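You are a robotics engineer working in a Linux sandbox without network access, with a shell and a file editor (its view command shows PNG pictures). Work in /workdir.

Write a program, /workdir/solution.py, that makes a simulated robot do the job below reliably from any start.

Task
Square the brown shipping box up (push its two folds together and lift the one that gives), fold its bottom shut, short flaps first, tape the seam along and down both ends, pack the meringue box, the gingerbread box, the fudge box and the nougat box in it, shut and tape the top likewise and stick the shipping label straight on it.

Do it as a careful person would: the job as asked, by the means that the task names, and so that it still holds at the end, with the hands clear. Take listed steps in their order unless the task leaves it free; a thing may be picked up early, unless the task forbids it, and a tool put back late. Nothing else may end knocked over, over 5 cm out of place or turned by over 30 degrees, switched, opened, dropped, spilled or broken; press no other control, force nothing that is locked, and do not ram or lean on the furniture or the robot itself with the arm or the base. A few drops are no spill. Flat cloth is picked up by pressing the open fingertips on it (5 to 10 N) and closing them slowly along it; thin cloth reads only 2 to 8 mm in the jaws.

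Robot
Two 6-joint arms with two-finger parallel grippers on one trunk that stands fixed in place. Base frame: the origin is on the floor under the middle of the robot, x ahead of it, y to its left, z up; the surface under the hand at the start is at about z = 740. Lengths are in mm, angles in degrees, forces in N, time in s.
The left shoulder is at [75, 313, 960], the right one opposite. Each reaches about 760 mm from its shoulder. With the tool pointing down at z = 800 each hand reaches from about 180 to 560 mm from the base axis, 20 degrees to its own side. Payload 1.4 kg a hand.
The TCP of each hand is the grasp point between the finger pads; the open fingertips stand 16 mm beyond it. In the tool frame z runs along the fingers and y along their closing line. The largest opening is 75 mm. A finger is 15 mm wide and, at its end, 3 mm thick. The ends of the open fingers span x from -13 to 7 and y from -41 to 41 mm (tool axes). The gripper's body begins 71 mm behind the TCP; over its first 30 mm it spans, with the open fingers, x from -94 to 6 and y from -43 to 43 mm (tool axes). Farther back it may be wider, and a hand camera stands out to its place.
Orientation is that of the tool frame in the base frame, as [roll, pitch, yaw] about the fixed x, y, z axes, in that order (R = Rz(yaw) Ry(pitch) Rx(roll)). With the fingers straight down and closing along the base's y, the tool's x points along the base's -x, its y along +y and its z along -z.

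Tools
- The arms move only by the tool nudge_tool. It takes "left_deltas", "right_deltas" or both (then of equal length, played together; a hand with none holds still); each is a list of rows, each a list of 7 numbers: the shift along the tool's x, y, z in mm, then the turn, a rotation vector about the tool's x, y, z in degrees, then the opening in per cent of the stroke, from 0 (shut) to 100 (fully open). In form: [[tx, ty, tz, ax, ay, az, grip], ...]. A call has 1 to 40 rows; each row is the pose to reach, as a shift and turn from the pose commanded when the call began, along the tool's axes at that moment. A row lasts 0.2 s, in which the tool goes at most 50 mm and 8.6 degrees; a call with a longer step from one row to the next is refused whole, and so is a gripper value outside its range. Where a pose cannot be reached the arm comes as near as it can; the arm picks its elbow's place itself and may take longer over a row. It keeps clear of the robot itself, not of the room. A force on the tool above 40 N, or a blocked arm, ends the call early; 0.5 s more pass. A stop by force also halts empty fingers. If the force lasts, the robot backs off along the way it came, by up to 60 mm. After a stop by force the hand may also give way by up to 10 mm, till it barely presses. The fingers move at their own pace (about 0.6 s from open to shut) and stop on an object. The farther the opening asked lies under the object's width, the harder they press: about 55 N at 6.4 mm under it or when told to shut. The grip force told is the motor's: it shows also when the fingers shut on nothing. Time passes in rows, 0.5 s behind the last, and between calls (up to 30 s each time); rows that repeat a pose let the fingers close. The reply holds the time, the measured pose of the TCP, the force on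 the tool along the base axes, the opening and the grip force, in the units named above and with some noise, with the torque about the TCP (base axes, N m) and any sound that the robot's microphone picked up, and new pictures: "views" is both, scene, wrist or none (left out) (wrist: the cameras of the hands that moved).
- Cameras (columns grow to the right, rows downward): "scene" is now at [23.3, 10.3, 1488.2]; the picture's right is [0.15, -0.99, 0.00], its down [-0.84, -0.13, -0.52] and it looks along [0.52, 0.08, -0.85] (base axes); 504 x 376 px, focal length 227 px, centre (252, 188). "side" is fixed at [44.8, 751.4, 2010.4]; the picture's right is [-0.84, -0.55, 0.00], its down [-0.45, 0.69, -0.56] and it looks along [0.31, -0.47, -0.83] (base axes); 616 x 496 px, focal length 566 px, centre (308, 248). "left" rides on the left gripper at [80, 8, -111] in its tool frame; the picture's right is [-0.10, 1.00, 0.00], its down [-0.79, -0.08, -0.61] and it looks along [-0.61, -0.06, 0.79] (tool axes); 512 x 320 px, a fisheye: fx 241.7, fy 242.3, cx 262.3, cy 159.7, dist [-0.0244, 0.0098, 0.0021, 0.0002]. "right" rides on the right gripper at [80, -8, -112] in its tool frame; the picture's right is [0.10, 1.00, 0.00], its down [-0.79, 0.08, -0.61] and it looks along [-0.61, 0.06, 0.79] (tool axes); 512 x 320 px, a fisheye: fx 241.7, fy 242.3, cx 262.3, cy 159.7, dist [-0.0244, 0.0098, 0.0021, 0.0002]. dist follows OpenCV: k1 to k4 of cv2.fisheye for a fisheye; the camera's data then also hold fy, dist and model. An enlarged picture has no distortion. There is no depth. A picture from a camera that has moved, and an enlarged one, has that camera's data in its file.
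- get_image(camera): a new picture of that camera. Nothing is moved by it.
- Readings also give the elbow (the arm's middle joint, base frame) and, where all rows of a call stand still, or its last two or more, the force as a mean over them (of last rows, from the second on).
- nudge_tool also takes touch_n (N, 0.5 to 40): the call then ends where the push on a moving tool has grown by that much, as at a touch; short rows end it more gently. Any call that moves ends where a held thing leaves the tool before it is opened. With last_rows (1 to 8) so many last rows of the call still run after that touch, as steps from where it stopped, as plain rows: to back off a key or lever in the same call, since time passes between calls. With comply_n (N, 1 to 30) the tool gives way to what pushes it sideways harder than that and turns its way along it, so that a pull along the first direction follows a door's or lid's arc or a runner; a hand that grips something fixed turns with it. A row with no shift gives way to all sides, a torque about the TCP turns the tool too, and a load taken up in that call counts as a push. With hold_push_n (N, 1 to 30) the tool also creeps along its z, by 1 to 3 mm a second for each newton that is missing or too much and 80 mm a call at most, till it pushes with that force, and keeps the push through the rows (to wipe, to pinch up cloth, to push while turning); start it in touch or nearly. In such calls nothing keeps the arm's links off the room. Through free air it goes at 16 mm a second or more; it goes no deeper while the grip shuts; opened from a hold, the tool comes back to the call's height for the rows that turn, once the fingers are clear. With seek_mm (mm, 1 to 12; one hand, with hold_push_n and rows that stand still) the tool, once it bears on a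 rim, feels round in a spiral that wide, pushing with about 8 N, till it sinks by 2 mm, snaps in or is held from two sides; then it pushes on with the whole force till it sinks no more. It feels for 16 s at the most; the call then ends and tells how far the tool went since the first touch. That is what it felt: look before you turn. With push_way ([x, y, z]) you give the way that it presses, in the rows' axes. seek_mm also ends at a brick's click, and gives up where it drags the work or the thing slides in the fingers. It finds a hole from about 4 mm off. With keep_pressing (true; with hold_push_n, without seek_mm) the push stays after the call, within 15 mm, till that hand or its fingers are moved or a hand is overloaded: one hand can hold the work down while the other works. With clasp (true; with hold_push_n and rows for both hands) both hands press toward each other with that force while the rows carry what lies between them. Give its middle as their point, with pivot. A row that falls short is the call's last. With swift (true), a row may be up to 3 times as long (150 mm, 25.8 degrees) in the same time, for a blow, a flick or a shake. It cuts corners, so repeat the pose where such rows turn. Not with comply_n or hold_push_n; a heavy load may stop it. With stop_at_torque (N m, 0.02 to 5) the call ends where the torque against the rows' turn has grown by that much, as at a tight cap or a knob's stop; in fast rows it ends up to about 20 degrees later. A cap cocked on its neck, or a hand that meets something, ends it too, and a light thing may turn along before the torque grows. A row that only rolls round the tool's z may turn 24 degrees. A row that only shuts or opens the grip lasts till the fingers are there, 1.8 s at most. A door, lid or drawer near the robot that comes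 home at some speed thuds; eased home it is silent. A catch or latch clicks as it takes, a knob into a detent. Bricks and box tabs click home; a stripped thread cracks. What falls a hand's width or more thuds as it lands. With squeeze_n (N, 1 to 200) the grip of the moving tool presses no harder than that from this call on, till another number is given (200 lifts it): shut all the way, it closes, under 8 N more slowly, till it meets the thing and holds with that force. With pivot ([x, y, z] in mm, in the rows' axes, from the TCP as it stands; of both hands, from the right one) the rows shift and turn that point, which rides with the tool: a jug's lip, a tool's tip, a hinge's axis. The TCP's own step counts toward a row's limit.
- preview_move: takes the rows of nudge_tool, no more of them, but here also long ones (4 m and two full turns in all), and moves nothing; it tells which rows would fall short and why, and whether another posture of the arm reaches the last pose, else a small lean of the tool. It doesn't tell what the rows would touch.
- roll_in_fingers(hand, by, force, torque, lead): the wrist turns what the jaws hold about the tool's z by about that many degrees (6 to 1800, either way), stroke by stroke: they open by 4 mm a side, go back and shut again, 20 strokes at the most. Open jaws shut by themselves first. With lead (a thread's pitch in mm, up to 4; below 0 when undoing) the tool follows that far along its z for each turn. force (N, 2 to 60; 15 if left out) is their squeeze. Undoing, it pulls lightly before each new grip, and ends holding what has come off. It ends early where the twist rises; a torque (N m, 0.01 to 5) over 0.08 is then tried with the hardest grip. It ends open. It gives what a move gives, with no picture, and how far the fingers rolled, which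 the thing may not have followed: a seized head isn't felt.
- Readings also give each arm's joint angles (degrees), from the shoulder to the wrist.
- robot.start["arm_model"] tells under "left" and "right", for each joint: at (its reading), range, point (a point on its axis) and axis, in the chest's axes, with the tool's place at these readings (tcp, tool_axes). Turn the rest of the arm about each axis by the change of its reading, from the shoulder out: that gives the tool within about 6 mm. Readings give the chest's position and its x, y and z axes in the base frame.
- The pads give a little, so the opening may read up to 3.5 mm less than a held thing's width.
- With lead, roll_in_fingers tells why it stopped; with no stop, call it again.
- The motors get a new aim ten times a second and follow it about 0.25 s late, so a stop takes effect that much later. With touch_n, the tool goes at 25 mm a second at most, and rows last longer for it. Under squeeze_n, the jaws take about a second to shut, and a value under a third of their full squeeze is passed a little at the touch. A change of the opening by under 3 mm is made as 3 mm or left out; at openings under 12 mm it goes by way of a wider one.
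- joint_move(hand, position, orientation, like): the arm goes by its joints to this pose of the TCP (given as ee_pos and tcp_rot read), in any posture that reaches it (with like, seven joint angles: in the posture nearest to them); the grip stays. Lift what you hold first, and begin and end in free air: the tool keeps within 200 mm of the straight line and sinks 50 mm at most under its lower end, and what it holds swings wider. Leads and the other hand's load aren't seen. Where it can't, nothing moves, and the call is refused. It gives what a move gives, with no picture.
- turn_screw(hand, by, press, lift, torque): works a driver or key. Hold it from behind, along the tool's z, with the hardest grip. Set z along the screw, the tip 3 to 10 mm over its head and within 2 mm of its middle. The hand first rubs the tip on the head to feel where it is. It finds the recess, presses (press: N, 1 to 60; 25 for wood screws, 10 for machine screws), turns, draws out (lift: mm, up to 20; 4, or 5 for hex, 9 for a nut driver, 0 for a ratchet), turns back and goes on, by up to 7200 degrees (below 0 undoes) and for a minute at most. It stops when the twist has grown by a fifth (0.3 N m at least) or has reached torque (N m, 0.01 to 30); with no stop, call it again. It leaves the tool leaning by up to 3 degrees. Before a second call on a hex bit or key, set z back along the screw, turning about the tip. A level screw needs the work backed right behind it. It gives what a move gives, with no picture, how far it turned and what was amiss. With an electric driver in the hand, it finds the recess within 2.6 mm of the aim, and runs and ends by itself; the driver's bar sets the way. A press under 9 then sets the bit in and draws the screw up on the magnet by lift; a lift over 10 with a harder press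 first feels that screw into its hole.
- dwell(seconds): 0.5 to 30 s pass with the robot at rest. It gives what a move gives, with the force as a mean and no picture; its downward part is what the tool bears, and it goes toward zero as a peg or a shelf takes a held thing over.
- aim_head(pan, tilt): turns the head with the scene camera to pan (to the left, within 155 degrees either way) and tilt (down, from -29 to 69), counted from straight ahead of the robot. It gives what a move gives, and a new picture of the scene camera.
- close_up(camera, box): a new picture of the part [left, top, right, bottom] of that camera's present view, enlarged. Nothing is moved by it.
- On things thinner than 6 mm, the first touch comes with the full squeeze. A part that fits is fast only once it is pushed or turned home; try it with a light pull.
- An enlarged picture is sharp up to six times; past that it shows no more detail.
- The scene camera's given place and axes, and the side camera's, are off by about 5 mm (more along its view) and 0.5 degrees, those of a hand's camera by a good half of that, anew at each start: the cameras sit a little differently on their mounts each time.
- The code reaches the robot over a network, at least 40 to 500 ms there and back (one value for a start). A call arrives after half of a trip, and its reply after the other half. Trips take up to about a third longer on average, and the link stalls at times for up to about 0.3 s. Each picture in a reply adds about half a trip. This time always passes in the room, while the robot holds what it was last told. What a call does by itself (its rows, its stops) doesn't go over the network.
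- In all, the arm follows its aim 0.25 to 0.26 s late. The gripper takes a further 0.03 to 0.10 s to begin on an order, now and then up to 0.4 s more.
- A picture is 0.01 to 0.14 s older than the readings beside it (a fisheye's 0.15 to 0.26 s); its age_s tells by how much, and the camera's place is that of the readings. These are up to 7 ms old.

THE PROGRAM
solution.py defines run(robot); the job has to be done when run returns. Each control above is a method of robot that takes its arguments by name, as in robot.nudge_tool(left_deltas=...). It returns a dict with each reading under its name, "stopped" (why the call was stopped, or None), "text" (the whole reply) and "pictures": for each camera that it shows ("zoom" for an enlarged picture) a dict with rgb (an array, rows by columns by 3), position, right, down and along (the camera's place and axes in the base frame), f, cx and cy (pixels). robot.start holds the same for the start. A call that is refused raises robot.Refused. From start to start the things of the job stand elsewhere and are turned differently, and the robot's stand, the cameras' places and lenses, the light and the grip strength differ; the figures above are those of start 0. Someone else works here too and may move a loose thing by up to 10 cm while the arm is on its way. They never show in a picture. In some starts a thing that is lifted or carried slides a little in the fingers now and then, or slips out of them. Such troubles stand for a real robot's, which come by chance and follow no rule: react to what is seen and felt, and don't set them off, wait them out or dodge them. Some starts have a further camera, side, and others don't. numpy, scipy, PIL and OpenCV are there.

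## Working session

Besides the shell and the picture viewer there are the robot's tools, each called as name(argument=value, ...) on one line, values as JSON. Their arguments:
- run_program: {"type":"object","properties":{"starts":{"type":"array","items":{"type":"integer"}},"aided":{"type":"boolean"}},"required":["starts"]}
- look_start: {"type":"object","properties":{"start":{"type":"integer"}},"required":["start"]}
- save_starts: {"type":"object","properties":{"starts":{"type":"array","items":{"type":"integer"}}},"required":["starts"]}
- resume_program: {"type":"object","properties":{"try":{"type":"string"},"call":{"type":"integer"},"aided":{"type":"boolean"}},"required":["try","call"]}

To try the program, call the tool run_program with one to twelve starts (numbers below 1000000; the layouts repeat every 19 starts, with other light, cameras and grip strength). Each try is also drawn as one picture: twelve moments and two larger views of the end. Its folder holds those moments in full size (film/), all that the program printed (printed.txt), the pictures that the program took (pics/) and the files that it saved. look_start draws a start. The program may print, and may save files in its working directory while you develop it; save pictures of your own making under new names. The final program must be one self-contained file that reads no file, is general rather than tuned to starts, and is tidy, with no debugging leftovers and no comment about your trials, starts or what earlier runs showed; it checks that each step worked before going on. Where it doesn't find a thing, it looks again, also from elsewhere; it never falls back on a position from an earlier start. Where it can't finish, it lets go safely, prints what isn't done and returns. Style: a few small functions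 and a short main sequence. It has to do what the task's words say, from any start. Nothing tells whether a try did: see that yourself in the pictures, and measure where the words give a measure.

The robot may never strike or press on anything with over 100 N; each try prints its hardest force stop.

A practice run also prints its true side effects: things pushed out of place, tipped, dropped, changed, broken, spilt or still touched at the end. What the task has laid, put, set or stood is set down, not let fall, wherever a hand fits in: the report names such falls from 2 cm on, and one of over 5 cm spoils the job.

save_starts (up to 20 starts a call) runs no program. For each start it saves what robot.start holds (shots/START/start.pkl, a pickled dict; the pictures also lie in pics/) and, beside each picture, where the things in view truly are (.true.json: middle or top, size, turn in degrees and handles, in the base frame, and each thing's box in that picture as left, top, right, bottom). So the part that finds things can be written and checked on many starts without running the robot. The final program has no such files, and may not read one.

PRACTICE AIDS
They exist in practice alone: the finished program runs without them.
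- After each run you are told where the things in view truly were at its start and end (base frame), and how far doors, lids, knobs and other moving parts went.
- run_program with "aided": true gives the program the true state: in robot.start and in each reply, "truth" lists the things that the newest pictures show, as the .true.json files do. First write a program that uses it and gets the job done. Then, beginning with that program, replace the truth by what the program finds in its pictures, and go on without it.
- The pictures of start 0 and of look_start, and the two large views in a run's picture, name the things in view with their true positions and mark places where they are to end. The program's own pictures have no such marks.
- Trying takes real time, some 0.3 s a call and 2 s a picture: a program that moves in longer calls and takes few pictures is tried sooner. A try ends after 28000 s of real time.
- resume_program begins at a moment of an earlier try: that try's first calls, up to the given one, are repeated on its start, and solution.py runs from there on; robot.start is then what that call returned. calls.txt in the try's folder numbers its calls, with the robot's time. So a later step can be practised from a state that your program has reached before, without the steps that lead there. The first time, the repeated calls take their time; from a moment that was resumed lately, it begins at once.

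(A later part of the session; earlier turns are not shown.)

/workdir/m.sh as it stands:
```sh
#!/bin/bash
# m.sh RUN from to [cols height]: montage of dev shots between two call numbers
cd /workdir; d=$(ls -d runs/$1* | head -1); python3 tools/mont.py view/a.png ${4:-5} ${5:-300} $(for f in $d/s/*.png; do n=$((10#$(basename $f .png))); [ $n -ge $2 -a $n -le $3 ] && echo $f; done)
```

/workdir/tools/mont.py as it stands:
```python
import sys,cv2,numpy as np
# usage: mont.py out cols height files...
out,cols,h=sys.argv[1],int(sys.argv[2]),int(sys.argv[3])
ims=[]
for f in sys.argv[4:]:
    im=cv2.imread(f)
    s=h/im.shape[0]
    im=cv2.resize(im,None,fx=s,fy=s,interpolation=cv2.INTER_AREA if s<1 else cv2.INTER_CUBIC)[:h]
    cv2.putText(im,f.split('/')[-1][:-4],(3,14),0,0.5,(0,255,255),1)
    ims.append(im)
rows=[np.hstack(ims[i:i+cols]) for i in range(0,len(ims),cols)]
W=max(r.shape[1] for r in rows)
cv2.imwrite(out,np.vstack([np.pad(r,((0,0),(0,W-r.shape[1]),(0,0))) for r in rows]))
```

```bash
cd /workdir; for s in 14 17; do echo "## $s"; sed -n '/== 3/,$p' runs/093_start$s/log.txt | cut -c1-210 | tail -32; done; echo; sed -n '/== 3/,$p' runs/093_start15/log.txt | cut -c1-210
```

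```text
## 14
sunk 7.981438292859821
bear {'left': array([-1.5, -0.8, -1.2])}
bear {'right': array([-4.3,  2.6,  1. ])}
#86 held! | bw=132 lw=48 rw=48 | in [396.0, 70.0, 823.0] -81.0 | tips [312.6  32.9 743.9] [ 418.2 -125.2  860.2] | F [-3  4 13] [ 1 -4 -4]
search 17 [447.9  -0.4 740. ] 8.7 0.47 0.92 17:1.45 12:1.35 23:1.29
easiest 0 [-15, 85] 0.0
easiest 2 [-38, 85, 24] 0.3
confirm shipping box [-0.  -0.2] 0.49 [ 0.1 -0.2] 0.49
touch -10 {'left': -1.1}
bear {'left': array([ 1.7, -1.6,  0.2]), 'right': array([-0.6,  6. ,  0.5])}
search 55 [447.2  -1.9 740. ] 8.3 0.5 0.93 55:1.50 45:1.27 17:1.02
#122 held! | bw=45 lw=135 | in [413.0, -63.0, 823.0] -83.0 | tips [ 265.5  491.3 1003.8] [415.8 -55.5 849.3] | F [ 1  0 -3] [ 3 -3 11]
search 96 [ 462.3 -144.5  740. ] 6.3 0.51 0.9 96:1.51 90:1.51 84:1.35
== 4 stand_up call 125 t=241 16:17
search 90 [ 460.  -128.5  740. ] 6.2 0.56 0.9 90:1.56 96:1.51 84:1.36
easiest 0 -5 0.0
easiest 0 45 0.0
confirm shipping box [0.4 0.2] 0.57 [0.3 0.2] 0.57
#140 lift! | bw=91 lw=89 | in [401.0, -42.0, 898.0] -81.0 | tips [387.4  69.2 899.8] [ 424.1 -152.   891.3] | F [-1  7 -5] [ 0 -4 -6]
#144 turned! | bw=120 lw=60 | in [369.0, 27.0, 916.0] -46.0 | tips [357.5  87.4 946.5] [ 405.8 -105.4  942.7] | F [-8  0 -2] [-10   0  -2]
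search (0, 0, 0, 0) [406.9  -1.  871. ] 25.5 0.22 0.36 (0, 0, 0, 0):1.22
search (0, 0, 0, 0) [371.2   0.9 871. ] 28.9 0.22 0.35 (0, 0, 0, 0):1.22
search (0, 0, 0, 0) [368.8  -4.  871. ] 28.7 0.19 0.4 (0, 0, 0, 0):1.19
MISS stand_up the box can't be made out
#156 miss! |  | in [372.0, 23.0, 916.0] -48.0 | tips [262.4 487.2 997.9] [ 255.5 -483.3  997.9] | F [-4 -6 -6] [ 6 -3  4]
search 90 [467.7 -80.1 740. ] 14.7 0.29 0.44 90:1.29 84:1.18 96:1.16
search 90 [469.3 -79.4 740. ] 15.0 0.34 0.4 90:1.34 96:1.21 84:1.15
search 90 [467.4 -80.1 740. ] 15.1 0.31 0.43 90:1.31 84:1.21 96:1.15
MISS stand_up the box can't be made out
GAVE UP
== None withdraw call 159 t=295 16:18
#160 miss! |  | in [372.0, 23.0, 916.0] -48.0 | tips [262.4 487.2 997.9] [ 255.5 -483.3  997.9] | F [-4 -6 -6] [ 6 -3  4]
## 17
sunk 7.486492346818181
bear {'left': array([-1.4, -0.7, -2.6])}
bear {'right': array([-0.6,  2.4,  0.6])}
#91 held! | bw=132 lw=48 rw=48 | in [425.0, 19.0, 824.0] -96.0 | tips [333.7   0.  741.6] [ 393.7 -181.6  860.6] | F [-4  4 14] [ 2 -3 -5]
search 17 [459.2 -68.5 740. ] -6.3 0.48 0.89 17:1.46 12:1.32 23:1.30
easiest 0 [-15, 85] 0.0
easiest 0 [-15, 85, 24] 0.0
confirm shipping box [-0.2  0.1] 0.48 [-0.3  0.1] 0.48
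touch -16 {'left': -4.1}
bear {'left': array([-0.5, -1.9,  0.8]), 'right': array([-2.2,  6.9, -2.3])}
search 55 [458.6 -70.5 740. ] -6.7 0.47 0.91 55:1.47 45:1.26 17:1.06
#130 held! | bw=45 lw=135 rw=135 | in [410.0, -113.0, 823.0] -99.0 | tips [266.6 465.9 997.3] [ 436.6 -114.2  850.2] | F [3 1 2] [ 0 -3 12]
search 96 [ 438.2 -209.7  740. ] -9.1 0.48 0.89 96:1.48 84:1.48 90:1.47
== 4 stand_up call 133 t=283 16:18
search 96 [ 437.9 -209.6  740. ] -9.1 0.48 0.88 96:1.48 90:1.47 84:1.43
easiest 2 -15 1.8
easiest 0 45 0.0
confirm shipping box [0.1 0.6] 0.53 [0.5 0.8] 0.53
#147 lift! | bw=95 lw=85 rw=85 | in [398.0, -79.0, 903.0] -91.0 | tips [409.5  22.4 900.9] [ 402.7 -201.8  896.8] | F [ 7  1 -3] [ 0 -5 -5]
#151 turned! | bw=96 lw=84 rw=84 | in [377.0, -9.0, 949.0] -73.0 | tips [355.4  90.8 936.1] [ 412.1 -127.2  939.2] | F [-8  4 -3] [-9 -4 -3]
search (0, 0, 0, 0) [410.5 -11.9 871. ] 11.1 0.33 0.72 (0, 0, 0, 0):1.33
search (0, 0, 0, 0) [409.1 -10.8 871. ] 11.1 0.44 0.65 (0, 0, 0, 0):1.44
search (0, 0, 0, 0) [409.9 -11.  871. ] 10.8 0.33 0.7 (0, 0, 0, 0):1.33
MISS stand_up the box can't be made out
#163 miss! | lw=83 rw=83 | in [399.0, -3.0, 916.0] -72.0 | tips [265.4 466.5 994.5] [ 260.5 -482.2  998.6] | F [-4 -5 -5] [ 5 -4  5]
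search 90 [451.5 -88.5 740. ] 11.2 0.24 0.73 90:1.24 84:1.24 96:1.15
search 84 [451.7 -75.2 740. ] 12.4 0.34 0.64 84:1.34 90:1.29 96:1.25
search 84 [464.6 -70.3 740. ] 10.7 0.25 0.73 84:1.25 90:1.24 96:1.17
MISS stand_up the box can't be made out
GAVE UP
== None withdraw call 166 t=342 16:19
#167 miss! | lw=83 rw=83 | in [399.0, -3.0, 916.0] -72.0 | tips [265.4 466.5 994.5] [ 260.5 -482.2  998.6] | F [-4 -5 -5] [ 5 -4  5]

== 3 square_up call 15 t=5 16:14
search 3 [424.6  57.8 740. ] -0.2 0.48 0.91 3:1.48 11:1.27 20:1.14
easiest 10  0.5
room [430.   27.8] -8.0 4 0
room [430.   27.8] -8.0 4 0
easiest 0 [60, 5] 0.0
easiest 3 [-40, 78, 24] 0.7
confirm shipping box [-3.3  0.7] 0.41 [-3.3  0.7] 0.41
touch -10 {'left': 0.5, 'right': -2.7}
at [ 5.5 -1.7 -3.3]
touch -10 {'left': 0.1}
sunk 7.8802381907879635
bear {'left': array([-4.3,  1.4, -3.7])}
bear {'right': array([-1.4, 11.3,  3.2])}
#47 held! | bw=178 lw=2 rw=2 | in [411.0, 154.0, 824.0] -96.0 | tips [302.6 118.2 741.5] [383.6 -42.2 863.7] | F [ 0  0 12] [ 0 -1 -5]
search 3 [442.2  77.1 740. ] -6.7 0.48 0.92 3:1.48 7:1.36 12:1.23
MISS square_up the folds stay flat
#53 miss! |  | in [411.0, 154.0, 824.0] -96.0 | tips [ 262.7  484.5 1001.3] [ 261.4 -483.4  998.4] | F [ 0 -2 -5] [ 1  1 -4]
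search 3 [442.3  77.  740. ] -6.8 0.48 0.92 3:1.48 11:1.26 20:1.12
easiest 10  0.5
room [430.  37.] -8.0 29 0
easiest 0 [0, 75] 0.0
confirm shipping box [0.3 0. ] 0.57 [0.4 0.2] 0.57
touch -16 {'left': -0.0, 'right': -2.8}
#67 slid! | bw=178 lw=2 rw=2 | in [403.0, 120.0, 823.0] -99.0 | tips [437.9 100.9 752.9] [420.8 -24.9 748.4] | F [-6  7  8] [5 8 6]
search 3 [431.3  42.4 740. ] -8.9 0.47 0.93 3:1.47
room [430.  37.] -8.0 2 0
easiest 0 [60, 5] 0.0
easiest 3 [-40, 78, 24] 0.7
confirm shipping box [0.7 1. ] 0.41 [0.9 1.1] 0.41
touch -16 {'left': -0.3, 'right': -3.4}
at [ 5.2 -2.9 -3.3]
touch -10 {'left': 0.5}
sunk 7.521720740045112
bear {'left': array([-2.8, -1.3, -1.9])}
bear {'right': array([-2.8, 11.8,  3.1])}
#106 held! | bw=178 lw=2 rw=2 | in [436.0, 141.0, 824.0] -105.0 | tips [319.3 117.3 741.2] [372.8 -47.5 864.1] | F [-1  0 12] [ 0 -1 -5]
search 3 [453.5  59.  740. ] -15.7 0.5 0.92 3:1.50 7:1.37 12:1.27
MISS square_up the folds stay flat
GAVE UP
== None withdraw call 111 t=187 16:16
#112 miss! |  | in [436.0, 141.0, 824.0] -105.0 | tips [ 262.9  484.5 1000.4] [ 262.5 -483.2  997.2] | F [-4 -5 -5] [ 0  2 -4]
```

```bash
cd /workdir && sed -n '/== 3/,$p' runs/093_start10/log.txt | grep -v '^\[' | cut -c1-230 | head -120
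```

```text
== 3 square_up call 17 t=5 16:14
search 3 [267.6  66.5 740. ] 8.3 0.32 0.94 3:1.32 11:1.21 30:1.17
easiest 0  0.0
room [430.   36.5] 0.0 95 0
easiest 1 [0, 84] 0.5
confirm shipping box [-3.3 -0.6] 0.39 [-3.3 -0.6] 0.39
STOP None ["left hand out of reach, approached as far as the arm can: row 3 (row 3: the arm would meet the robot's body; short by 6.0 mm and 0.0 degrees)"]
STOP None ["left hand out of reach, approached as far as the arm can: row 1 (row 1: the arm would meet the robot's body; short by 11.0 mm and 1.0 degrees)"]
touch -10 {'left': 5.5, 'right': 1.5}
STOP None ["left hand out of reach, approached as far as the arm can: row 3 (row 3: the arm would meet the robot's body; short by 6.0 mm and 1.0 degrees)"]
#39 slid! | bw=178 lw=2 rw=2 | in [323.0, 102.0, 825.0] -73.0 | tips [434.9 102.  753.5] [431.9 -30.  751.1] | F [-8  2  4] [-7 -2  6]
search 3 [384.7  38.5 740. ] 16.6 0.39 0.95 3:1.39
room [430.   36.5] 0.0 19 0
easiest 0 [0, 75] 0.0
confirm shipping box [0.2 0.4] 0.55 [0.2 0.4] 0.55
touch -10 {'left': 0.1, 'right': 1.1}
#58 slid! | bw=178 lw=2 rw=2 | in [392.0, 115.0, 823.0] -89.0 | tips [432.3 100.9 752.3] [433.2 -31.4 753.7] | F [-7  1  6] [-4 -2  7]
search 3 [434.1  35.1 740. ] 1.4 0.49 0.92 3:1.49
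easiest 0 [60, 5] 0.0
easiest 6 [-40, 70, 24] 1.3
confirm shipping box [-3.   0.3] 0.43 [-3.   0.2] 0.43
touch -10 {'left': 0.1, 'right': 1.6}
at [ 8.2 -2.6 -2.7]
touch -10 {'left': 0.3}
sunk 7.727385448336236
bear {'left': array([-3.2,  1.7, -3.4])}
bear {'right': array([-3.1, 13.5,  2.6])}
#92 held! | bw=178 lw=2 rw=2 | in [422.0, 142.0, 824.0] -96.0 | tips [312.3  91.9 741. ] [394.5 -62.7 867.6] | F [-4  0 14] [ 0 -1 -5]
search 3 [453.  57. 740.] -5.8 0.5 0.91 3:1.50 7:1.36 12:1.26
MISS square_up the folds stay flat
#98 miss! |  | in [422.0, 142.0, 824.0] -96.0 | tips [ 256.3  474.2 1000.1] [ 259.4 -486.2 1000.5] | F [ 0  0 -4] [ 0  0 -5]
search 3 [453.1  57.2 740. ] -5.8 0.5 0.92 3:1.50 11:1.27 20:1.15
easiest 0  0.0
room [430.   27.2] 0.0 7 0
easiest 0 [0, 75] 0.0
confirm shipping box [0.  0.2] 0.58 [0.1 0. ] 0.58
touch -10 {'left': -0.5, 'right': 0.9}
#114 slid! | bw=178 lw=2 rw=2 | in [404.0, 116.0, 823.0] -93.0 | tips [435.3  94.8 752.8] [429.4 -35.4 753.1] | F [6 4 6] [5 7 5]
search 3 [439.3  33.  740. ] -3.1 0.49 0.93 3:1.49
room [430.   27.2] 0.0 0 0
easiest 0 [60, 5] 0.0
easiest 3 [-40, 78, 24] 0.7
confirm shipping box [-3.   0.3] 0.44 [-3.1  0.2] 0.44
touch -10 {'left': -0.8, 'right': 1.2}
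at [ 4.4 -0.4 -5.1]
touch -10 {'left': 0.8}
sunk 7.184424976339756
bear {'left': array([-1.7, -0.6, -2.2])}
bear {'right': array([ 0.4, -2.6,  0.3])}
#151 held! | bw=136 lw=44 rw=44 | in [422.0, 113.0, 823.0] -95.0 | tips [327.9  98.1 743.9] [397.4 -92.7 853.3] | F [-2  1 13] [ 1 -3 -4]
search 17 [455.1  28.6 740. ] -4.8 0.52 0.91 17:1.51 12:1.42 7:1.36
easiest 0 [-15, 85] 0.0
easiest 0 [-15, 85, 24] 0.0
confirm shipping box [0. 0.] 0.52 [0.1 0.2] 0.52
touch -10 {'left': -1.2}
bear {'left': array([-0.9, -2.3,  0.7]), 'right': array([ 8.2,  3.3, 11.2])}
search 55 [452.1  22.3 740. ] -5.6 0.48 0.93 55:1.48 45:1.32 17:1.00
#188 held! | bw=45 lw=135 rw=135 | in [406.0, -34.0, 823.0] -95.0 | tips [254.4 475.7 999.7] [441.6 -15.7 865.4] | F [3 3 2] [-5 -6  7]
search 96 [ 437.4 -124.1  740. ] -6.0 0.52 0.87 96:1.52 90:1.51 84:1.46
== 4 stand_up call 191 t=330 16:19
search 96 [ 439.2 -124.8  740. ] -5.4 0.52 0.88 96:1.52 90:1.51 84:1.45
easiest 0 -5 0.0
easiest 0 45 0.0
confirm shipping box [-1.8  1.2] 0.54 [-1.9  1.1] 0.54
#206 lift! | bw=90 lw=90 rw=90 | in [399.0, -25.0, 902.0] -90.0 | tips [401.9  85.9 897.5] [ 404.7 -137.7  898.5] | F [ 7  5 -2] [ 0 -3 -6]
#210 turned! | bw=92 lw=88 rw=88 | in [386.0, -7.0, 946.0] -75.0 | tips [354.   98.9 934.6] [ 413.1 -118.5  937.2] | F [-9  4 -3] [-9 -4 -2]
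search (0, 0, 0, 0) [402.3  -4.5 871. ] 14.7 0.54 0.87 (0, 0, 0, 0):1.54
flaps (0, 0, 0, 0) [402.3  -4.4 871. ] 14.7 0.54
== 5 fold_short call 219 t=382 16:20
search (0, 0, 0, 0) [402.4  -4.7 871. ] 14.7 0.54 0.88 (0, 0, 0, 0):1.54 (0, 81, 0, 81):1.43
flaps (0, 0, 0, 0) [402.4  -4.7 871. ] 14.8 0.53
easiest 0 -5 0.0
confirm shipping box [-0.1  0.1] 0.54 [-0.2  0.2] 0.54
#244 held! | bw=91 lbf=135 lw=89 rbf=133 rw=89 | in [407.0, -3.0, 916.0] -75.0 | tips [381.4  58.9 875.8] [417.9 -68.7 876.8] | F [ 1 -3  5] [2 5 6]
search (0, 81, 0, 81) [404.7  -3.9 871. ] 14.1 0.58 0.91 (0, 81, 0, 81):1.58 (0, 0, 0, 0):1.30
flaps (0, 78, 0, 81) [404.6  -3.5 871. ] 14.3 0.58
== 6 fold_long call 249 t=445 16:21
search (0, 81, 0, 81) [404.9  -4.1 871. ] 14.2 0.58 0.91 (0, 81, 0, 81):1.58 (0, 86, 48, 86):1.31 (44, 88, 52, 88):1.19
flaps (0, 78, 0, 81) [404.8  -4.1 871. ] 14.2 0.58
easiest 0 -5 0.0
confirm shipping box [-0.1  0.4] 0.56 [-0.3  0.3] 0.56
#274 pinch 2.7 | bw=91 fbf=5 lbf=87 lw=89 rbf=88 rw=89 | in [410.0, -1.0, 916.0] -75.0 | tips [462.8  97.2 974.1] [388.2  -7.1 925.3] | F [0 1 0] [-3  0  9]
#276 bent 74 | bbf=74 bw=91 fbf=5 lbf=89 lw=89 rbf=89 rw=89 | in [411.0, -1.0, 916.0] -75.0 | tips [414.3  88.2 934.6] [389.8  -6.5 925.2] | F [2 2 8] [-2 -1 10]
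search (0, 86, 48, 86) [405.2  -4.7 871. ] 13.5 0.48 0.89 (0, 86, 48, 86):1.48 (0, 81, 0, 81):1.31
flaps (0, 86, 39, 86) [405.3  -4.9 871. ] 13.4 0.55
easiest 0 -5 0.0
#296 pinch 2.7 | bbf=39 bw=92 lbf=84 lw=88 rbf=88 rw=88 | in [409.0, -3.0, 916.0] -76.0 | tips [306.8  59.4 973.9] [ 255.8 -482.9  995.5] | F [ 5 -2  1] [-1  2  3]
#308 flat! | bbf=90 bw=91 lbf=90 lw=89 rbf=90 rw=89 | in [406.0, -4.0, 916.0] -76.0 | tips [304.   58.6 973.7] [438.6 -10.4 923.5] | F [ 4 -2  2] [ 6 -1 10]
#310 bent 66 | bbf=90 btf=-2 bw=91 fbf=66 lbf=90 lw=89 rbf=90 rw=89 | in [404.0, -5.0, 916.0] -77.0 | tips [347.2  69.2 942.6] [436.3 -11.2 923.5] | F [-9 -1  4] [ 6 -1 10]
#313 rightoff | bbf=73 bw=91 fbf=66 lbf=89 lw=89 rbf=89 rw=89 | in [406.0, -5.0, 916.0] -77.0 | tips [348.8  69.  943.2] [ 417.1  -14.  1029.9] | F [-6  0  4] [ 1 -1 -4]
easiest 0 -5 0.0
#318 moved! | bbf=53 bw=91 fbf=39 lbf=87 lw=89 rbf=88 rw=89 | in [445.0, -5.0, 916.0] -23.0 | tips [344.1 -17.9 963.2] [ 415.1  -15.  1032.7] | F [0 1 6] [ 2  0 -3]
search (44, 88, 52, 88) [443.3  -5.4 871. ] 67.6 0.53 0.87 (44, 88, 52, 88):1.53 (0, 86, 48, 86):1.36
flaps (39, 88, 54, 88) [443.4  -5.4 871. ] 67.5 0.59
== 7 tape call 324 t=600 16:24
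search (44, 88, 52, 88) [443.4  -5.3 871. ] 67.6 0.53 0.88 (44, 88, 52, 88):1.53 (90, 90, 90, 90):1.42
flaps (39, 88, 54, 88) [443.5  -5.4 871. ] 67.5 0.58
easiest 0 -5 0.0
found tape gun [ 342.4 -278.5  769. ] -3.8 0.72 0.84
easiest 0  0.0
confirm tape gun [-0.4 -3. ] 0.82 [-0.6 -3.1] 0.82
see gun right [-7.1  2.   0.2] [-0.   0.5 -3.7] 0.8
see gun right [-3.7  1.9 -1.1] [-0.   0.6 -1.4] 0.83
STOP None ["right hand out of reach, approached as far as the arm can: row 1 (row 1: the arm can't take that pose from this posture; short by 0.0 mm and 5.0 degrees)"]
see gun left [ 4.8 -0.3  2.3] [-0.  -1.2 -1.3] 0.78
see gun right [-5.8  4.8 -1.9] [ 0.   0.2 -4.5] 0.8
route right 9 (0, 23) 66.76489885749905 18.96891137211037
confirm shipping box [0.9 1.1] 0.52 [0.9 1. ] 0.52
   gun [ 647.7  -92.9 1165.5] [597.8 -68.1 940.8] box [443.5  -5.4 871. ] [{'centre': [659.0, -97.0, 1072.0], 'yaw': 90.0, 'tilt': 91, 'handles': [[643.0, -92.0, 1166.0]]}]
#398 shut! -3.1 | bbf=90 bw=91 fbf=89 lbf=90 lw=89 rbf=90 | in [447.0, 3.0, 916.0] -23.0 | tips [363.9  22.4 920.4] [ 645.9  -82.7 1114.9] | F [-2 -2 24] [-12  -1  -6]
   gun [ 633.6  -84.3 1080. ] [579.5 -59.9 856.2] box [443.5  -5.4 871. ] [{'centre': [645.0, -89.0, 986.0], 'yaw': 140.0, 'tilt': 90, 'handles': [[631.0, -84.0, 1079.0]]}]
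#404 before! | bbf=90 bw=91 fbf=90 lbf=90 lw=89 rbf=90 rw=89 | in [447.0, 3.0, 916.0] -23.0 | tips [366.1  20.8 920.9] [ 630.8  -74.1 1029.5] | F [-6  2 22] [ 3  0 -1]
   gun [ 605.4  -70.4 1130.1] [538.2 -44.4 910.1] box [443.5  -5.4 871. ] [{'centre': [615.0, -77.0, 1035.0], 'yaw': 158.0, 'tilt': 90, 'handles': [[605.0, -72.0, 1130.0]]}]
#417 wall1! | bbf=90 bw=91 fbf=90 lbf=90 lw=89 rbf=90 | in [447.0, 3.0, 916.0] -23.0 | tips [365.6  21.1 920.8] [ 599.5  -59.7 1080. ] | F [-6  1 22] [  6  -3 -10]
   gun [ 487.2  -20.8 1132. ] [507.6 -43.  902.5] box [443.5  -5.4 871. ] [{'centre': [531.0, -47.0, 1051.0], 'yaw': -33.0, 'tilt': 87, 'handles': [[487.0, -20.0, 1130.0]]}]
#446 mid! | bbf=90 bw=91 fbf=90 lbf=90 lw=89 rbf=90 rw=89 | in [424.0, 13.0, 928.0] -25.0 | tips [344.5  33.2 924.2] [ 501.1  -21.5 1082.3] | F [-5  2 23] [17 -2 -1]
  #447 heard: snap
bear {'left': array([ -1.5,  13. , -29. ])}
   gun [ 228.4   81.8 1098. ] [359.5  15.7 919.1] box [443.5  -5.4 871. ] [{'centre': [301.0, 49.0, 1049.0], 'yaw': -27.0, 'tilt': 90, 'handles': [[225.0, 87.0, 1090.0]]}]
#499 slides! | bbf=90 bw=92 fbf=89 lbf=90 rbf=90 rw=88 | in [277.0, 149.0, 916.0] 4.0 | tips [415.5  99.8 839.7] [ 265.3   72.  1063.2] | F [-2  1  2] [-1  0 -5]
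```

```bash
cd /workdir && sed -n '/#404/,$p' runs/093_start10/log.txt | grep -v '^   gun' | cut -c1-170 | head -90; ls runs/093_start10/s; ./m.sh 093_start10 390 700 4 330
```

```text
#404 before! | bbf=90 bw=91 fbf=90 lbf=90 lw=89 rbf=90 rw=89 | in [447.0, 3.0, 916.0] -23.0 | tips [366.1  20.8 920.9] [ 630.8  -74.1 1029.5] | F [-6  2 22] [ 3  0 -1]
[-126.  -68.   97.    2.    0.] [-110.8    1.1  -70.9] trim [0.  1.1 2.6] 0 0 L [81.6  5.3 -2.6] [ 7.  0. 22.] [-8. -3. -7.]
[-126.  -68.   97.    4.    0.] [-108.4   -0.6  -67.2] trim [-0.   1.2  2.5] 0 0 L [81.6  5.3 -2.6] [ 6.  1. 21.] [-13.  -5.  -5.]
[-126.  -68.   97.    6.    0.] [-106.7   -1.   -67.3] trim [-0.   1.3  2.5] 0 0 L [81.6  5.2 -2.6] [ 6.  1. 22.] [-9. -2. -6.]
[-126.  -68.   97.    9.    0.] [-104.1   -0.9  -67.8] trim [-0.   1.5  2.5] 0 0 L [81.6  5.2 -2.6] [ 6.  1. 23.] [-13.  -4.  -6.]
[-115.8  -57.    97.     9.     0. ] [-101.7   -0.2  -54.9] trim [-0.   1.4  2.3] 0 0 L [81.7  5.5 -2.6] [ 5.  1. 21.] [-19.  -5.  -6.]
[-115.8  -46.    97.     9.     0. ] [-101.9    0.4  -48.3] trim [0.  1.4 2.5] 0 0 L [82.1  5.4 -2.7] [ 7.  1. 22.] [ -7.   0. -11.]
[-115.8  -35.    97.     9.     0. ] [-102.5    0.8  -36.1] trim [0.  1.4 2.6] 1 0 L [82.1  5.4 -2.7] [ 7.  1. 21.] [ -7.   1. -11.]
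[-115.8  -24.    97.     9.     0. ] [-102.3   -0.1  -25.7] trim [0.  1.5 2.8] 2 0 L [82.1  5.4 -2.7] [ 6.  0. 22.] [ -7.   0. -10.]
[-115.8  -13.    97.     9.     0. ] [-102.3   -0.2  -13.4] trim [0.  1.5 2.9] 2 0 L [82.1  5.3 -2.7] [ 6.  1. 22.] [ -7.   1. -10.]
#417 wall1! | bbf=90 bw=91 fbf=90 lbf=90 lw=89 rbf=90 | in [447.0, 3.0, 916.0] -23.0 | tips [365.6  21.1 920.8] [ 599.5  -59.7 1080. ] | F [-6  1 22] [  6  -3 -10]
[-115.8   -8.    97.     5.     0. ] [-105.1   -0.9   -1.6] trim [-0.   1.   0.2] 2 0 L [82.1  5.3 -2.7] [ 6.  1. 22.] [-5.  1. -8.]
[-116.8   -6.    97.     0.     0. ] [-112.1    0.7   -2.3] trim [-0.   0.7 -0.2] 2 0 L [82.1  5.3 -2.7] [ 6.  1. 22.] [ 4.  2. -7.]
[-117.8   20.    97.     0.     0. ] [-117.4   -0.4   18.4] trim [-0.   0.8 -0. ] 2 0 L [81.6  5.5 -2.2] [ 7.  1. 21.] [ 1.  0. -9.]
[-88.8  18.   97.    0.    0. ] [-98.2  -2.   18.4] trim [2.  1.4 0.3] 2 0 L [81.4  4.7 -2.2] [ 5.  1. 21.] [-8. -4. -3.]
[-88.8  12.   97.    0.    2. ] [-99.   -3.4  14.8] trim [4.2 3.3 0. ] 3 0 L [82.8  5.6  0.1] [ 0.  2. 18.] [-7. -2. -0.]
[-88.8  12.   97.    0.    6. ] [-101.6    5.1   -3.5] trim [ 5.8  1.5 -0. ] 4 0 L [82.8  5.6  0.1] [ 1.  2. 19.] [-2.  2. -3.]
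[-88.8  12.   97.    0.   11. ] [-99.9   6.1 -24.6] trim [ 4.8 -3.6 -0. ] 4 0 L [84.1  5.3 -0. ] [-0.  1. 18.] [-5.  3. -1.]
[-87.   12.   93.2   0.   11. ] [-100.     5.3  -42.1] trim [ 4.5 -3.9 -0. ] 4 0 L [84.1  5.3 -0. ] [-1.  2. 19.] [-17.  -5.  -3.]
[-75.   12.   89.4   0.   11. ] [-96.8   6.5 -39.9] trim [ 4.4 -4.1  0. ] 4 0 L [86.4  5.3 -0. ] [ 1.  2. 19.] [-16.  -5.  -4.]
[-63.   12.   85.6   0.   11. ] [-90.2   8.5 -35.7] trim [ 4.3 -4.2  0. ] 4 0 L [91.2  4.7  0.6] [ 3.  0. 20.] [-16.  -5.  -3.]
[-51.   12.   81.8   0.   11. ] [-82.6  10.6 -29.6] trim [ 4.2 -4.3  0. ] 4 0 L [98.1  3.6  0.7] [ 4. -0. 22.] [-16.  -4.  -2.]
[-39.  12.  78.   0.  11.] [-73.6  10.2 -21. ] trim [ 4.3 -4.2  0. ] 4 0 L [106.3   2.1   0.7] [ 6.  0. 23.] [-16.  -5.  -1.]
#446 mid! | bbf=90 bw=91 fbf=90 lbf=90 lw=89 rbf=90 rw=89 | in [424.0, 13.0, 928.0] -25.0 | tips [344.5  33.2 924.2] [ 501.1  -21.5 1082.3] | F [-5  2 23] [17 -2 -1]
  #447 heard: snap
[-27.   12.   74.2   0.   11. ] [ 55.6  31.4 -61.4] trim [-1.  -5.9 -0. ] 4 1 L [ 355.7 -372.2   77. ] [-0.  1.  2.] [-6. -6. -4.]
[-15.   12.   70.8   0.   11. ] [ 22.3  26.9 -53.3] trim [-2.  -5.7 -0. ] 4 1 L [ 356.2 -372.5   76.6] [-0.  1.  2.] [-6. -6. -2.]
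[-3.  12.  67.9  0.  11. ] [ 24.8  30.3 -56.1] trim [-2.2 -5.6 -0. ] 4 1 L [ 356.2 -372.5   76.6] [-1.  2.  2.] [-7. -6. -2.]
[ 9. 12. 65.  0. 11.] [ 36.4  31.7 -56.3] trim [-2.4 -5.5 -0. ] 4 1 L [ 356.2 -372.5   76.6] [-1.  1.  2.] [-5. -7. -2.]
[21. 12. 62.  0. 11.] [ 42.   34.5 -57.1] trim [-2.3 -5.5 -0. ] 4 1 L [ 355.9 -372.4   76.6] [0. 2. 2.] [-6. -7. -1.]
[33.  12.  59.1  0.  11. ] [ 43.7  34.  -52.4] trim [-2.2 -5.6 -0. ] 4 1 L [ 355.9 -372.4   76.6] [-0.  1.  2.] [-7. -6. -2.]
[45.  12.  56.2  0.  11. ] [ 48.3  31.6 -45.3] trim [-2.2 -5.6 -0. ] 4 1 L [ 356.1 -372.    76.2] [-1.  1.  2.] [-7. -7. -1.]
[57.  12.  53.9  0.  11. ] [ 51.7  30.2 -38.6] trim [-1.9 -5.7 -0. ] 4 1 L [ 356.1 -372.    76.2] [-1.  2.  2.] [-7. -6. -2.]
[69. 12. 52.  0. 11.] [ 58.3  26.8 -32.5] trim [-1.7 -5.8 -0. ] 4 1 L [ 356.5 -372.2   76.2] [-1.  2.  2.] [-8. -7. -1.]
[81. 12. 50.  0. 11.] [ 66.6  23.2 -22.7] trim [-1.3 -5.8 -0. ] 4 1 L [ 356.5 -372.2   76.2] [-1.  2.  2.] [-7. -8. -1.]
[93.  12.  48.1  0.  11. ] [ 73.1  22.1 -17.5] trim [-0.8 -5.9 -0. ] 4 1 L [ 356.5 -372.2   76.2] [-1.  1.  2.] [-9. -7. -1.]
bear {'left': array([ -1.5,  13. , -29. ])}
[105.  12.  47.   0.  11.] [ 74.6  26.4 -13.1] trim [ 0.1 -6.  -0. ] 4 1 L [ 32.2 -82.7 -66.4] [-5.  1.  1.] [-10.  -5.   1.]
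[106.  13.  47.   0.   0.] [110.7  -1.7  18.9] trim [ 1.9  3.7 -0. ] 4 1 L [ 32.7 -82.4 -66.7] [-5.  1.  2.] [-1. -6. -2.]
[140.  14.  47.   0.   0.] [141.    4.2   9.3] trim [0.6 1.4 0.1] 4 1 L [ 64.6 -86.5 -81.8] [2. 1. 2.] [-1.  4. -4.]
[138. -15.  47.   0.   0.] [136.1  -7.2  -3.2] trim [ 1.1  2.2 -2.6] 4 1 L [ 65.1 -86.5 -82.1] [3. 0. 1.] [1. 1. 4.]
[126. -15.  47.  -2.   0.] [120.8   9.9 -28.3] trim [-0.  -3.  -2.4] 4 1 L [ 65.3 -86.6 -82.8] [3. 1. 2.] [ 0.  1. -4.]
[126. -15.  47.  -4.   0.] [117.    2.5 -16.2] trim [-0. -5. -3.] 4 1 L [ 65.3 -86.6 -82.8] [3. 1. 3.] [-1.  0. -5.]
[126. -15.  47.  -6.   0.] [107.1   2.7  -9.8] trim [-0.  -5.  -3.3] 4 1 L [ 66.1 -86.5 -83.8] [ 3. -0.  1.] [ 1.  0. -3.]
[126. -15.  47.  -9.   0.] [85.7 12.6 -4.4] trim [-0.  -5.  -3.4] 4 1 L [ 66.1 -86.5 -83.8] [ 2. -0.  2.] [ 1.  0. -5.]
#499 slides! | bbf=90 bw=92 fbf=89 lbf=90 rbf=90 rw=88 | in [277.0, 149.0, 916.0] 4.0 | tips [415.5  99.8 839.7] [ 265.3   72.  1063.2] | F [-2  1  2] [-1  0 -5]
MISS tape the box slides away from the roller
#501 miss! | bbf=90 bw=92 fbf=89 lbf=90 rbf=90 rw=88 | in [276.0, 155.0, 916.0] 5.0 | tips [415.5  99.8 839.7] [ 221.3   95.2 1068.8] | F [-2  0  2] [-1 -7 -6]
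UNREACH 1 left 0 [ 21.   46.1  47.1  88.5  67.9 -12.5]
UNREACH 2 left 0 [ 21.   47.   42.8  91.9  67.9 -12.5]
UNREACH 3 left 0 [ 21.   48.4  37.6  95.7  67.9 -12.5]
search (90, 90, 90, 90) [277.  155.8 871. ] 95.9 0.32 0.96 (90, 90, 90, 90):1.32 (44, 88, 52, 88):1.04
search (90, 90, 90, 90) [279.8 156.4 871. ] 95.9 0.58 0.89 (90, 90, 90, 90):1.58 (44, 88, 52, 88):1.38
search (90, 90, 90, 90) [279.6 156.3 871. ] 95.9 0.54 0.94 (90, 90, 90, 90):1.54 (44, 88, 52, 88):1.25
flaps (90, 90, 90, 90) [279.7 156.3 871. ] 95.9 0.55
easiest 0 -5 0.0
see gun right [ 5.3 -0.9 -0.1] [-0.   0.3  6.2] 0.8
confirm shipping box [-0.8  6.9] 0.5 [-0.8  6.7] 0.49
#528 shut! -2.0 | bbf=90 btf=-3 bw=92 fbf=90 lbf=90 lw=88 rbf=90 | in [276.0, 152.0, 916.0] 5.0 | tips [186.4 154.8 921.5] [ 488.7  184.4 1126.1] | F [-4  2 26] [-10  -9 
[-144.  -68.   97.    0.    0.] [-145.2   -2.5  -68.7] trim [0.3 0.7 2. ] 4 1 L [91.3 -5.6  0.5] [ 2. -5. 17.] [-14.  -7.  -6.]
#533 before! | bbf=90 bw=92 fbf=90 lbf=90 lw=88 rbf=90 rw=88 | in [276.0, 151.0, 916.0] 5.0 | tips [188.3 152.5 924. ] [ 475.8  185.3 1033. ] | F [-3  5 17] [13  8 -6]
[-126.  -68.   97.    2.    0.] [-127.6   -0.   -64.7] trim [0.  0.6 1.6] 0 0 L [91.5 -6.   0.4] [ 3. -4. 17.] [-16.  -6.  -5.]
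[-126.  -68.   97.    4.    0.] [-126.9    0.   -64.4] trim [-0.   0.4  1.2] 0 0 L [91.5 -6.   0.4] [ 3. -5. 18.] [-15.  -5.  -5.]
[-126.  -68.   97.    6.    0.] [-125.    -0.3  -64.9] trim [-0.   0.4  0.9] 0 0 L [91.5 -6.   0.4] [ 3. -5. 18.] [-14.  -4.  -6.]
[-126.  -68.   97.    9.    0.] [-121.5   -1.3  -65.6] trim [-0.   0.5  0.7] 0 0 L [91.5 -6.   0.4] [ 3. -4. 18.] [-18.  -5.  -3.]
[-133.2  -57.    97.     9.     0. ] [-121.2    0.7  -55.9] trim [-0.   0.3  0.6] 0 0 L [91.8 -5.8  0.4] [ 3. -3. 18.] [ 6.  6. -7.]
[-133.2  -46.    97.     9.     0. ] [-121.6    0.5  -49.2] trim [0.  0.4 0.9] 0 0 L [91.8 -5.8  0.4] [ 3. -5. 17.] [-2.  3. -9.]
[-133.2  -35.    97.     9.     0. ] [-121.5    0.6  -37. ] trim [0.  0.3 1.1] 1 0 L [92.1 -5.7  0.3] [ 4. -4. 18.] [-3.  1. -9.]
[-133.2  -24.    97.     9.     0. ] [-120.5    1.1  -29.7] trim [0.  0.4 1.6] 2 0 L [92.3 -6.1  0.3] [ 3. -4. 17.] [ -5.   1. -10.]
[-133.2  -13.    97.     9.     0. ] [-120.8    0.7  -18.9] trim [0.  0.5 2.2] 2 0 L [92.4 -5.6  0.4] [ 3. -4. 17.] [ -6.   1. -10.]
#543 wall1! | bbf=90 btf=-3 bw=92 fbf=90 lbf=90 lw=88 rbf=90 | in [275.0, 151.0, 917.0] 6.0 | tips [187.2 152.4 923.9] [ 458.6  184.2 1080.3] | F [-4  3 17] [  6   0 -10]
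[-133.2   -8.    97.     5.     0. ] [-125.     0.6   -7. ] trim [-0.   0.4  2.1] 2 0 L [91.6 -5.5  0.6] [ 3. -4. 17.] [ -2.   0. -10.]
[-134.2   -6.    97.     0.     0. ] [-130.8    1.7   -5.8] trim [0.  0.1 2. ] 2 0 L [91.6 -5.5  0.6] [ 3. -4. 17.] [-0. -1. -6.]
[-135.2   20.    97.     0.     0. ] [-133.4    0.7   31.7] trim [-0.3 -1.  -3. ] 2 0 L [91.4 -5.7  0.3] [ 3. -3. 17.] [ 1.  1. -0.]
[-106.2   18.    97.     0.     0. ] [-86.9  -3.4  17.2] trim [1.6 1.  0.8] 3 0 L [91.4 -5.7  0.3] [ 3. -4. 17.] [-9. -4. -4.]
[-106.2   12.    97.     0.     2. ] [-100.    -0.1   16.1] trim [-1.2  2.3 -0. ] 4 0 L [93.  -4.6  0.9] [-1. -2. 13.] [-9. -6.  2.]
[-106.2   12.    97.     0.     6. ] [-103.2    0.2   14. ] trim [-1.6  2.3 -0. ] 5 0 L [93.  -4.6  0.9] [-1. -2. 13.] [-9. -7.  5.]
[-106.2   12.    97.     0.    11. ] [-103.3    0.9   12.2] trim [-1.7  2.2 -0. ] 5 0 L [93.1 -4.   0.9] [-1. -3. 12.] [-3. -3.  7.]
[-87.   12.   93.2   0.   11. ] [-101.2    3.3   12.7] trim [-1.   1.5  0. ] 5 0 L [93.1 -4.   0.9] [-1. -3. 13.] [-8. -4.  8.]
[-75.   12.   89.4   0.   11. ] [-98.5   3.9  12.7] trim [0.3 0.7 0. ] 5 0 L [93.1 -4.   0.9] [-1. -3. 13.] [-8. -2.  8.]
[-63.   12.   85.6   0.   11. ] [-79.1   0.4  13.5] trim [1.2 0.7 0. ] 6 0 L [93.1 -4.   0.9] [-0. -3. 13.] [-7. -3.  8.]
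[-51.   12.   81.8   0.   11. ] [-54.8  -1.2  13.7] trim [1.4 1.  0. ] 7 0 L [93.1 -4.   0.9] [-0. -1. 13.] [-7. -3.  8.]
[-39.  12.  78.   0.  11.] [-38.8  -0.5  13.8] trim [1.4 1.1 0. ] 8 0 L [93.1 -4.   0.9] [-1. -2. 13.] [-6. -4.  8.]
#567 mid! | bbf=90 btf=-3 bw=92 fbf=90 lbf=90 lw=88 rbf=90 | in [276.0, 150.0, 916.0] 6.0 | tips [186.7 150.7 924.4] [ 309.4  166.1 1123. ] | F [ 1  2 13] [6 4 8]
[-27.   12.   74.2   0.   11. ] [-28.3  -1.   14.3] trim [1.5 1.4 0. ] 9 0 L [ -12.2 -321.4   74.4] [ 4.  3. -4.] [-6. -2.  8.]
[-15.   12.   70.8   0.   11. ] [-15.1  -0.8  14.3] trim [1.6 1.6 0. ] 10 0 L [ -12.5 -321.7   74.8] [ 3.  4. -3.] [-5. -2.  8.]
[-3.  12.  67.9  0.  11. ] [-3.3 -0.  14.1] trim [1.6 1.6 0. ] 10 0 L [ -12.5 -321.7   74.8] [ 3.  4. -4.] [-4. -3.  9.]
[ 9. 12. 65.  0. 11.] [ 6.9 -0.6 14.7] trim [1.8 1.9 0. ] 11 0 L [ -12.5 -321.7   74.8] [ 5.  4. -4.] [-5. -4.  7.]
[21. 12. 62.  0. 11.] [20.3 -0.6 13.9] trim [1.9 2.1 0. ] 11 0 L [ -12.8 -322.    75.2] [ 4.  3. -4.] [-3. -4.  7.]
[33.  12.  59.1  0.  11. ] [32.1 -0.  15. ] trim [2.  2.1 0. ] 12 0 L [ -12.8 -322.    75.2] [ 4.  3. -4.] [-3. -2.  8.]
0039.png
0058.png
0092.png
0098.png
0114.png
0151.png
0188.png
0206.png
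0210.png
0244.png
0274.png
0276.png
0296.png
0308.png
0310.png
0313.png
0318.png
0398.png
0404.png
0417.png
0446.png
0499.png
0501.png
0528.png
0533.png
0543.png
0567.png
0626.png
0650.png
```

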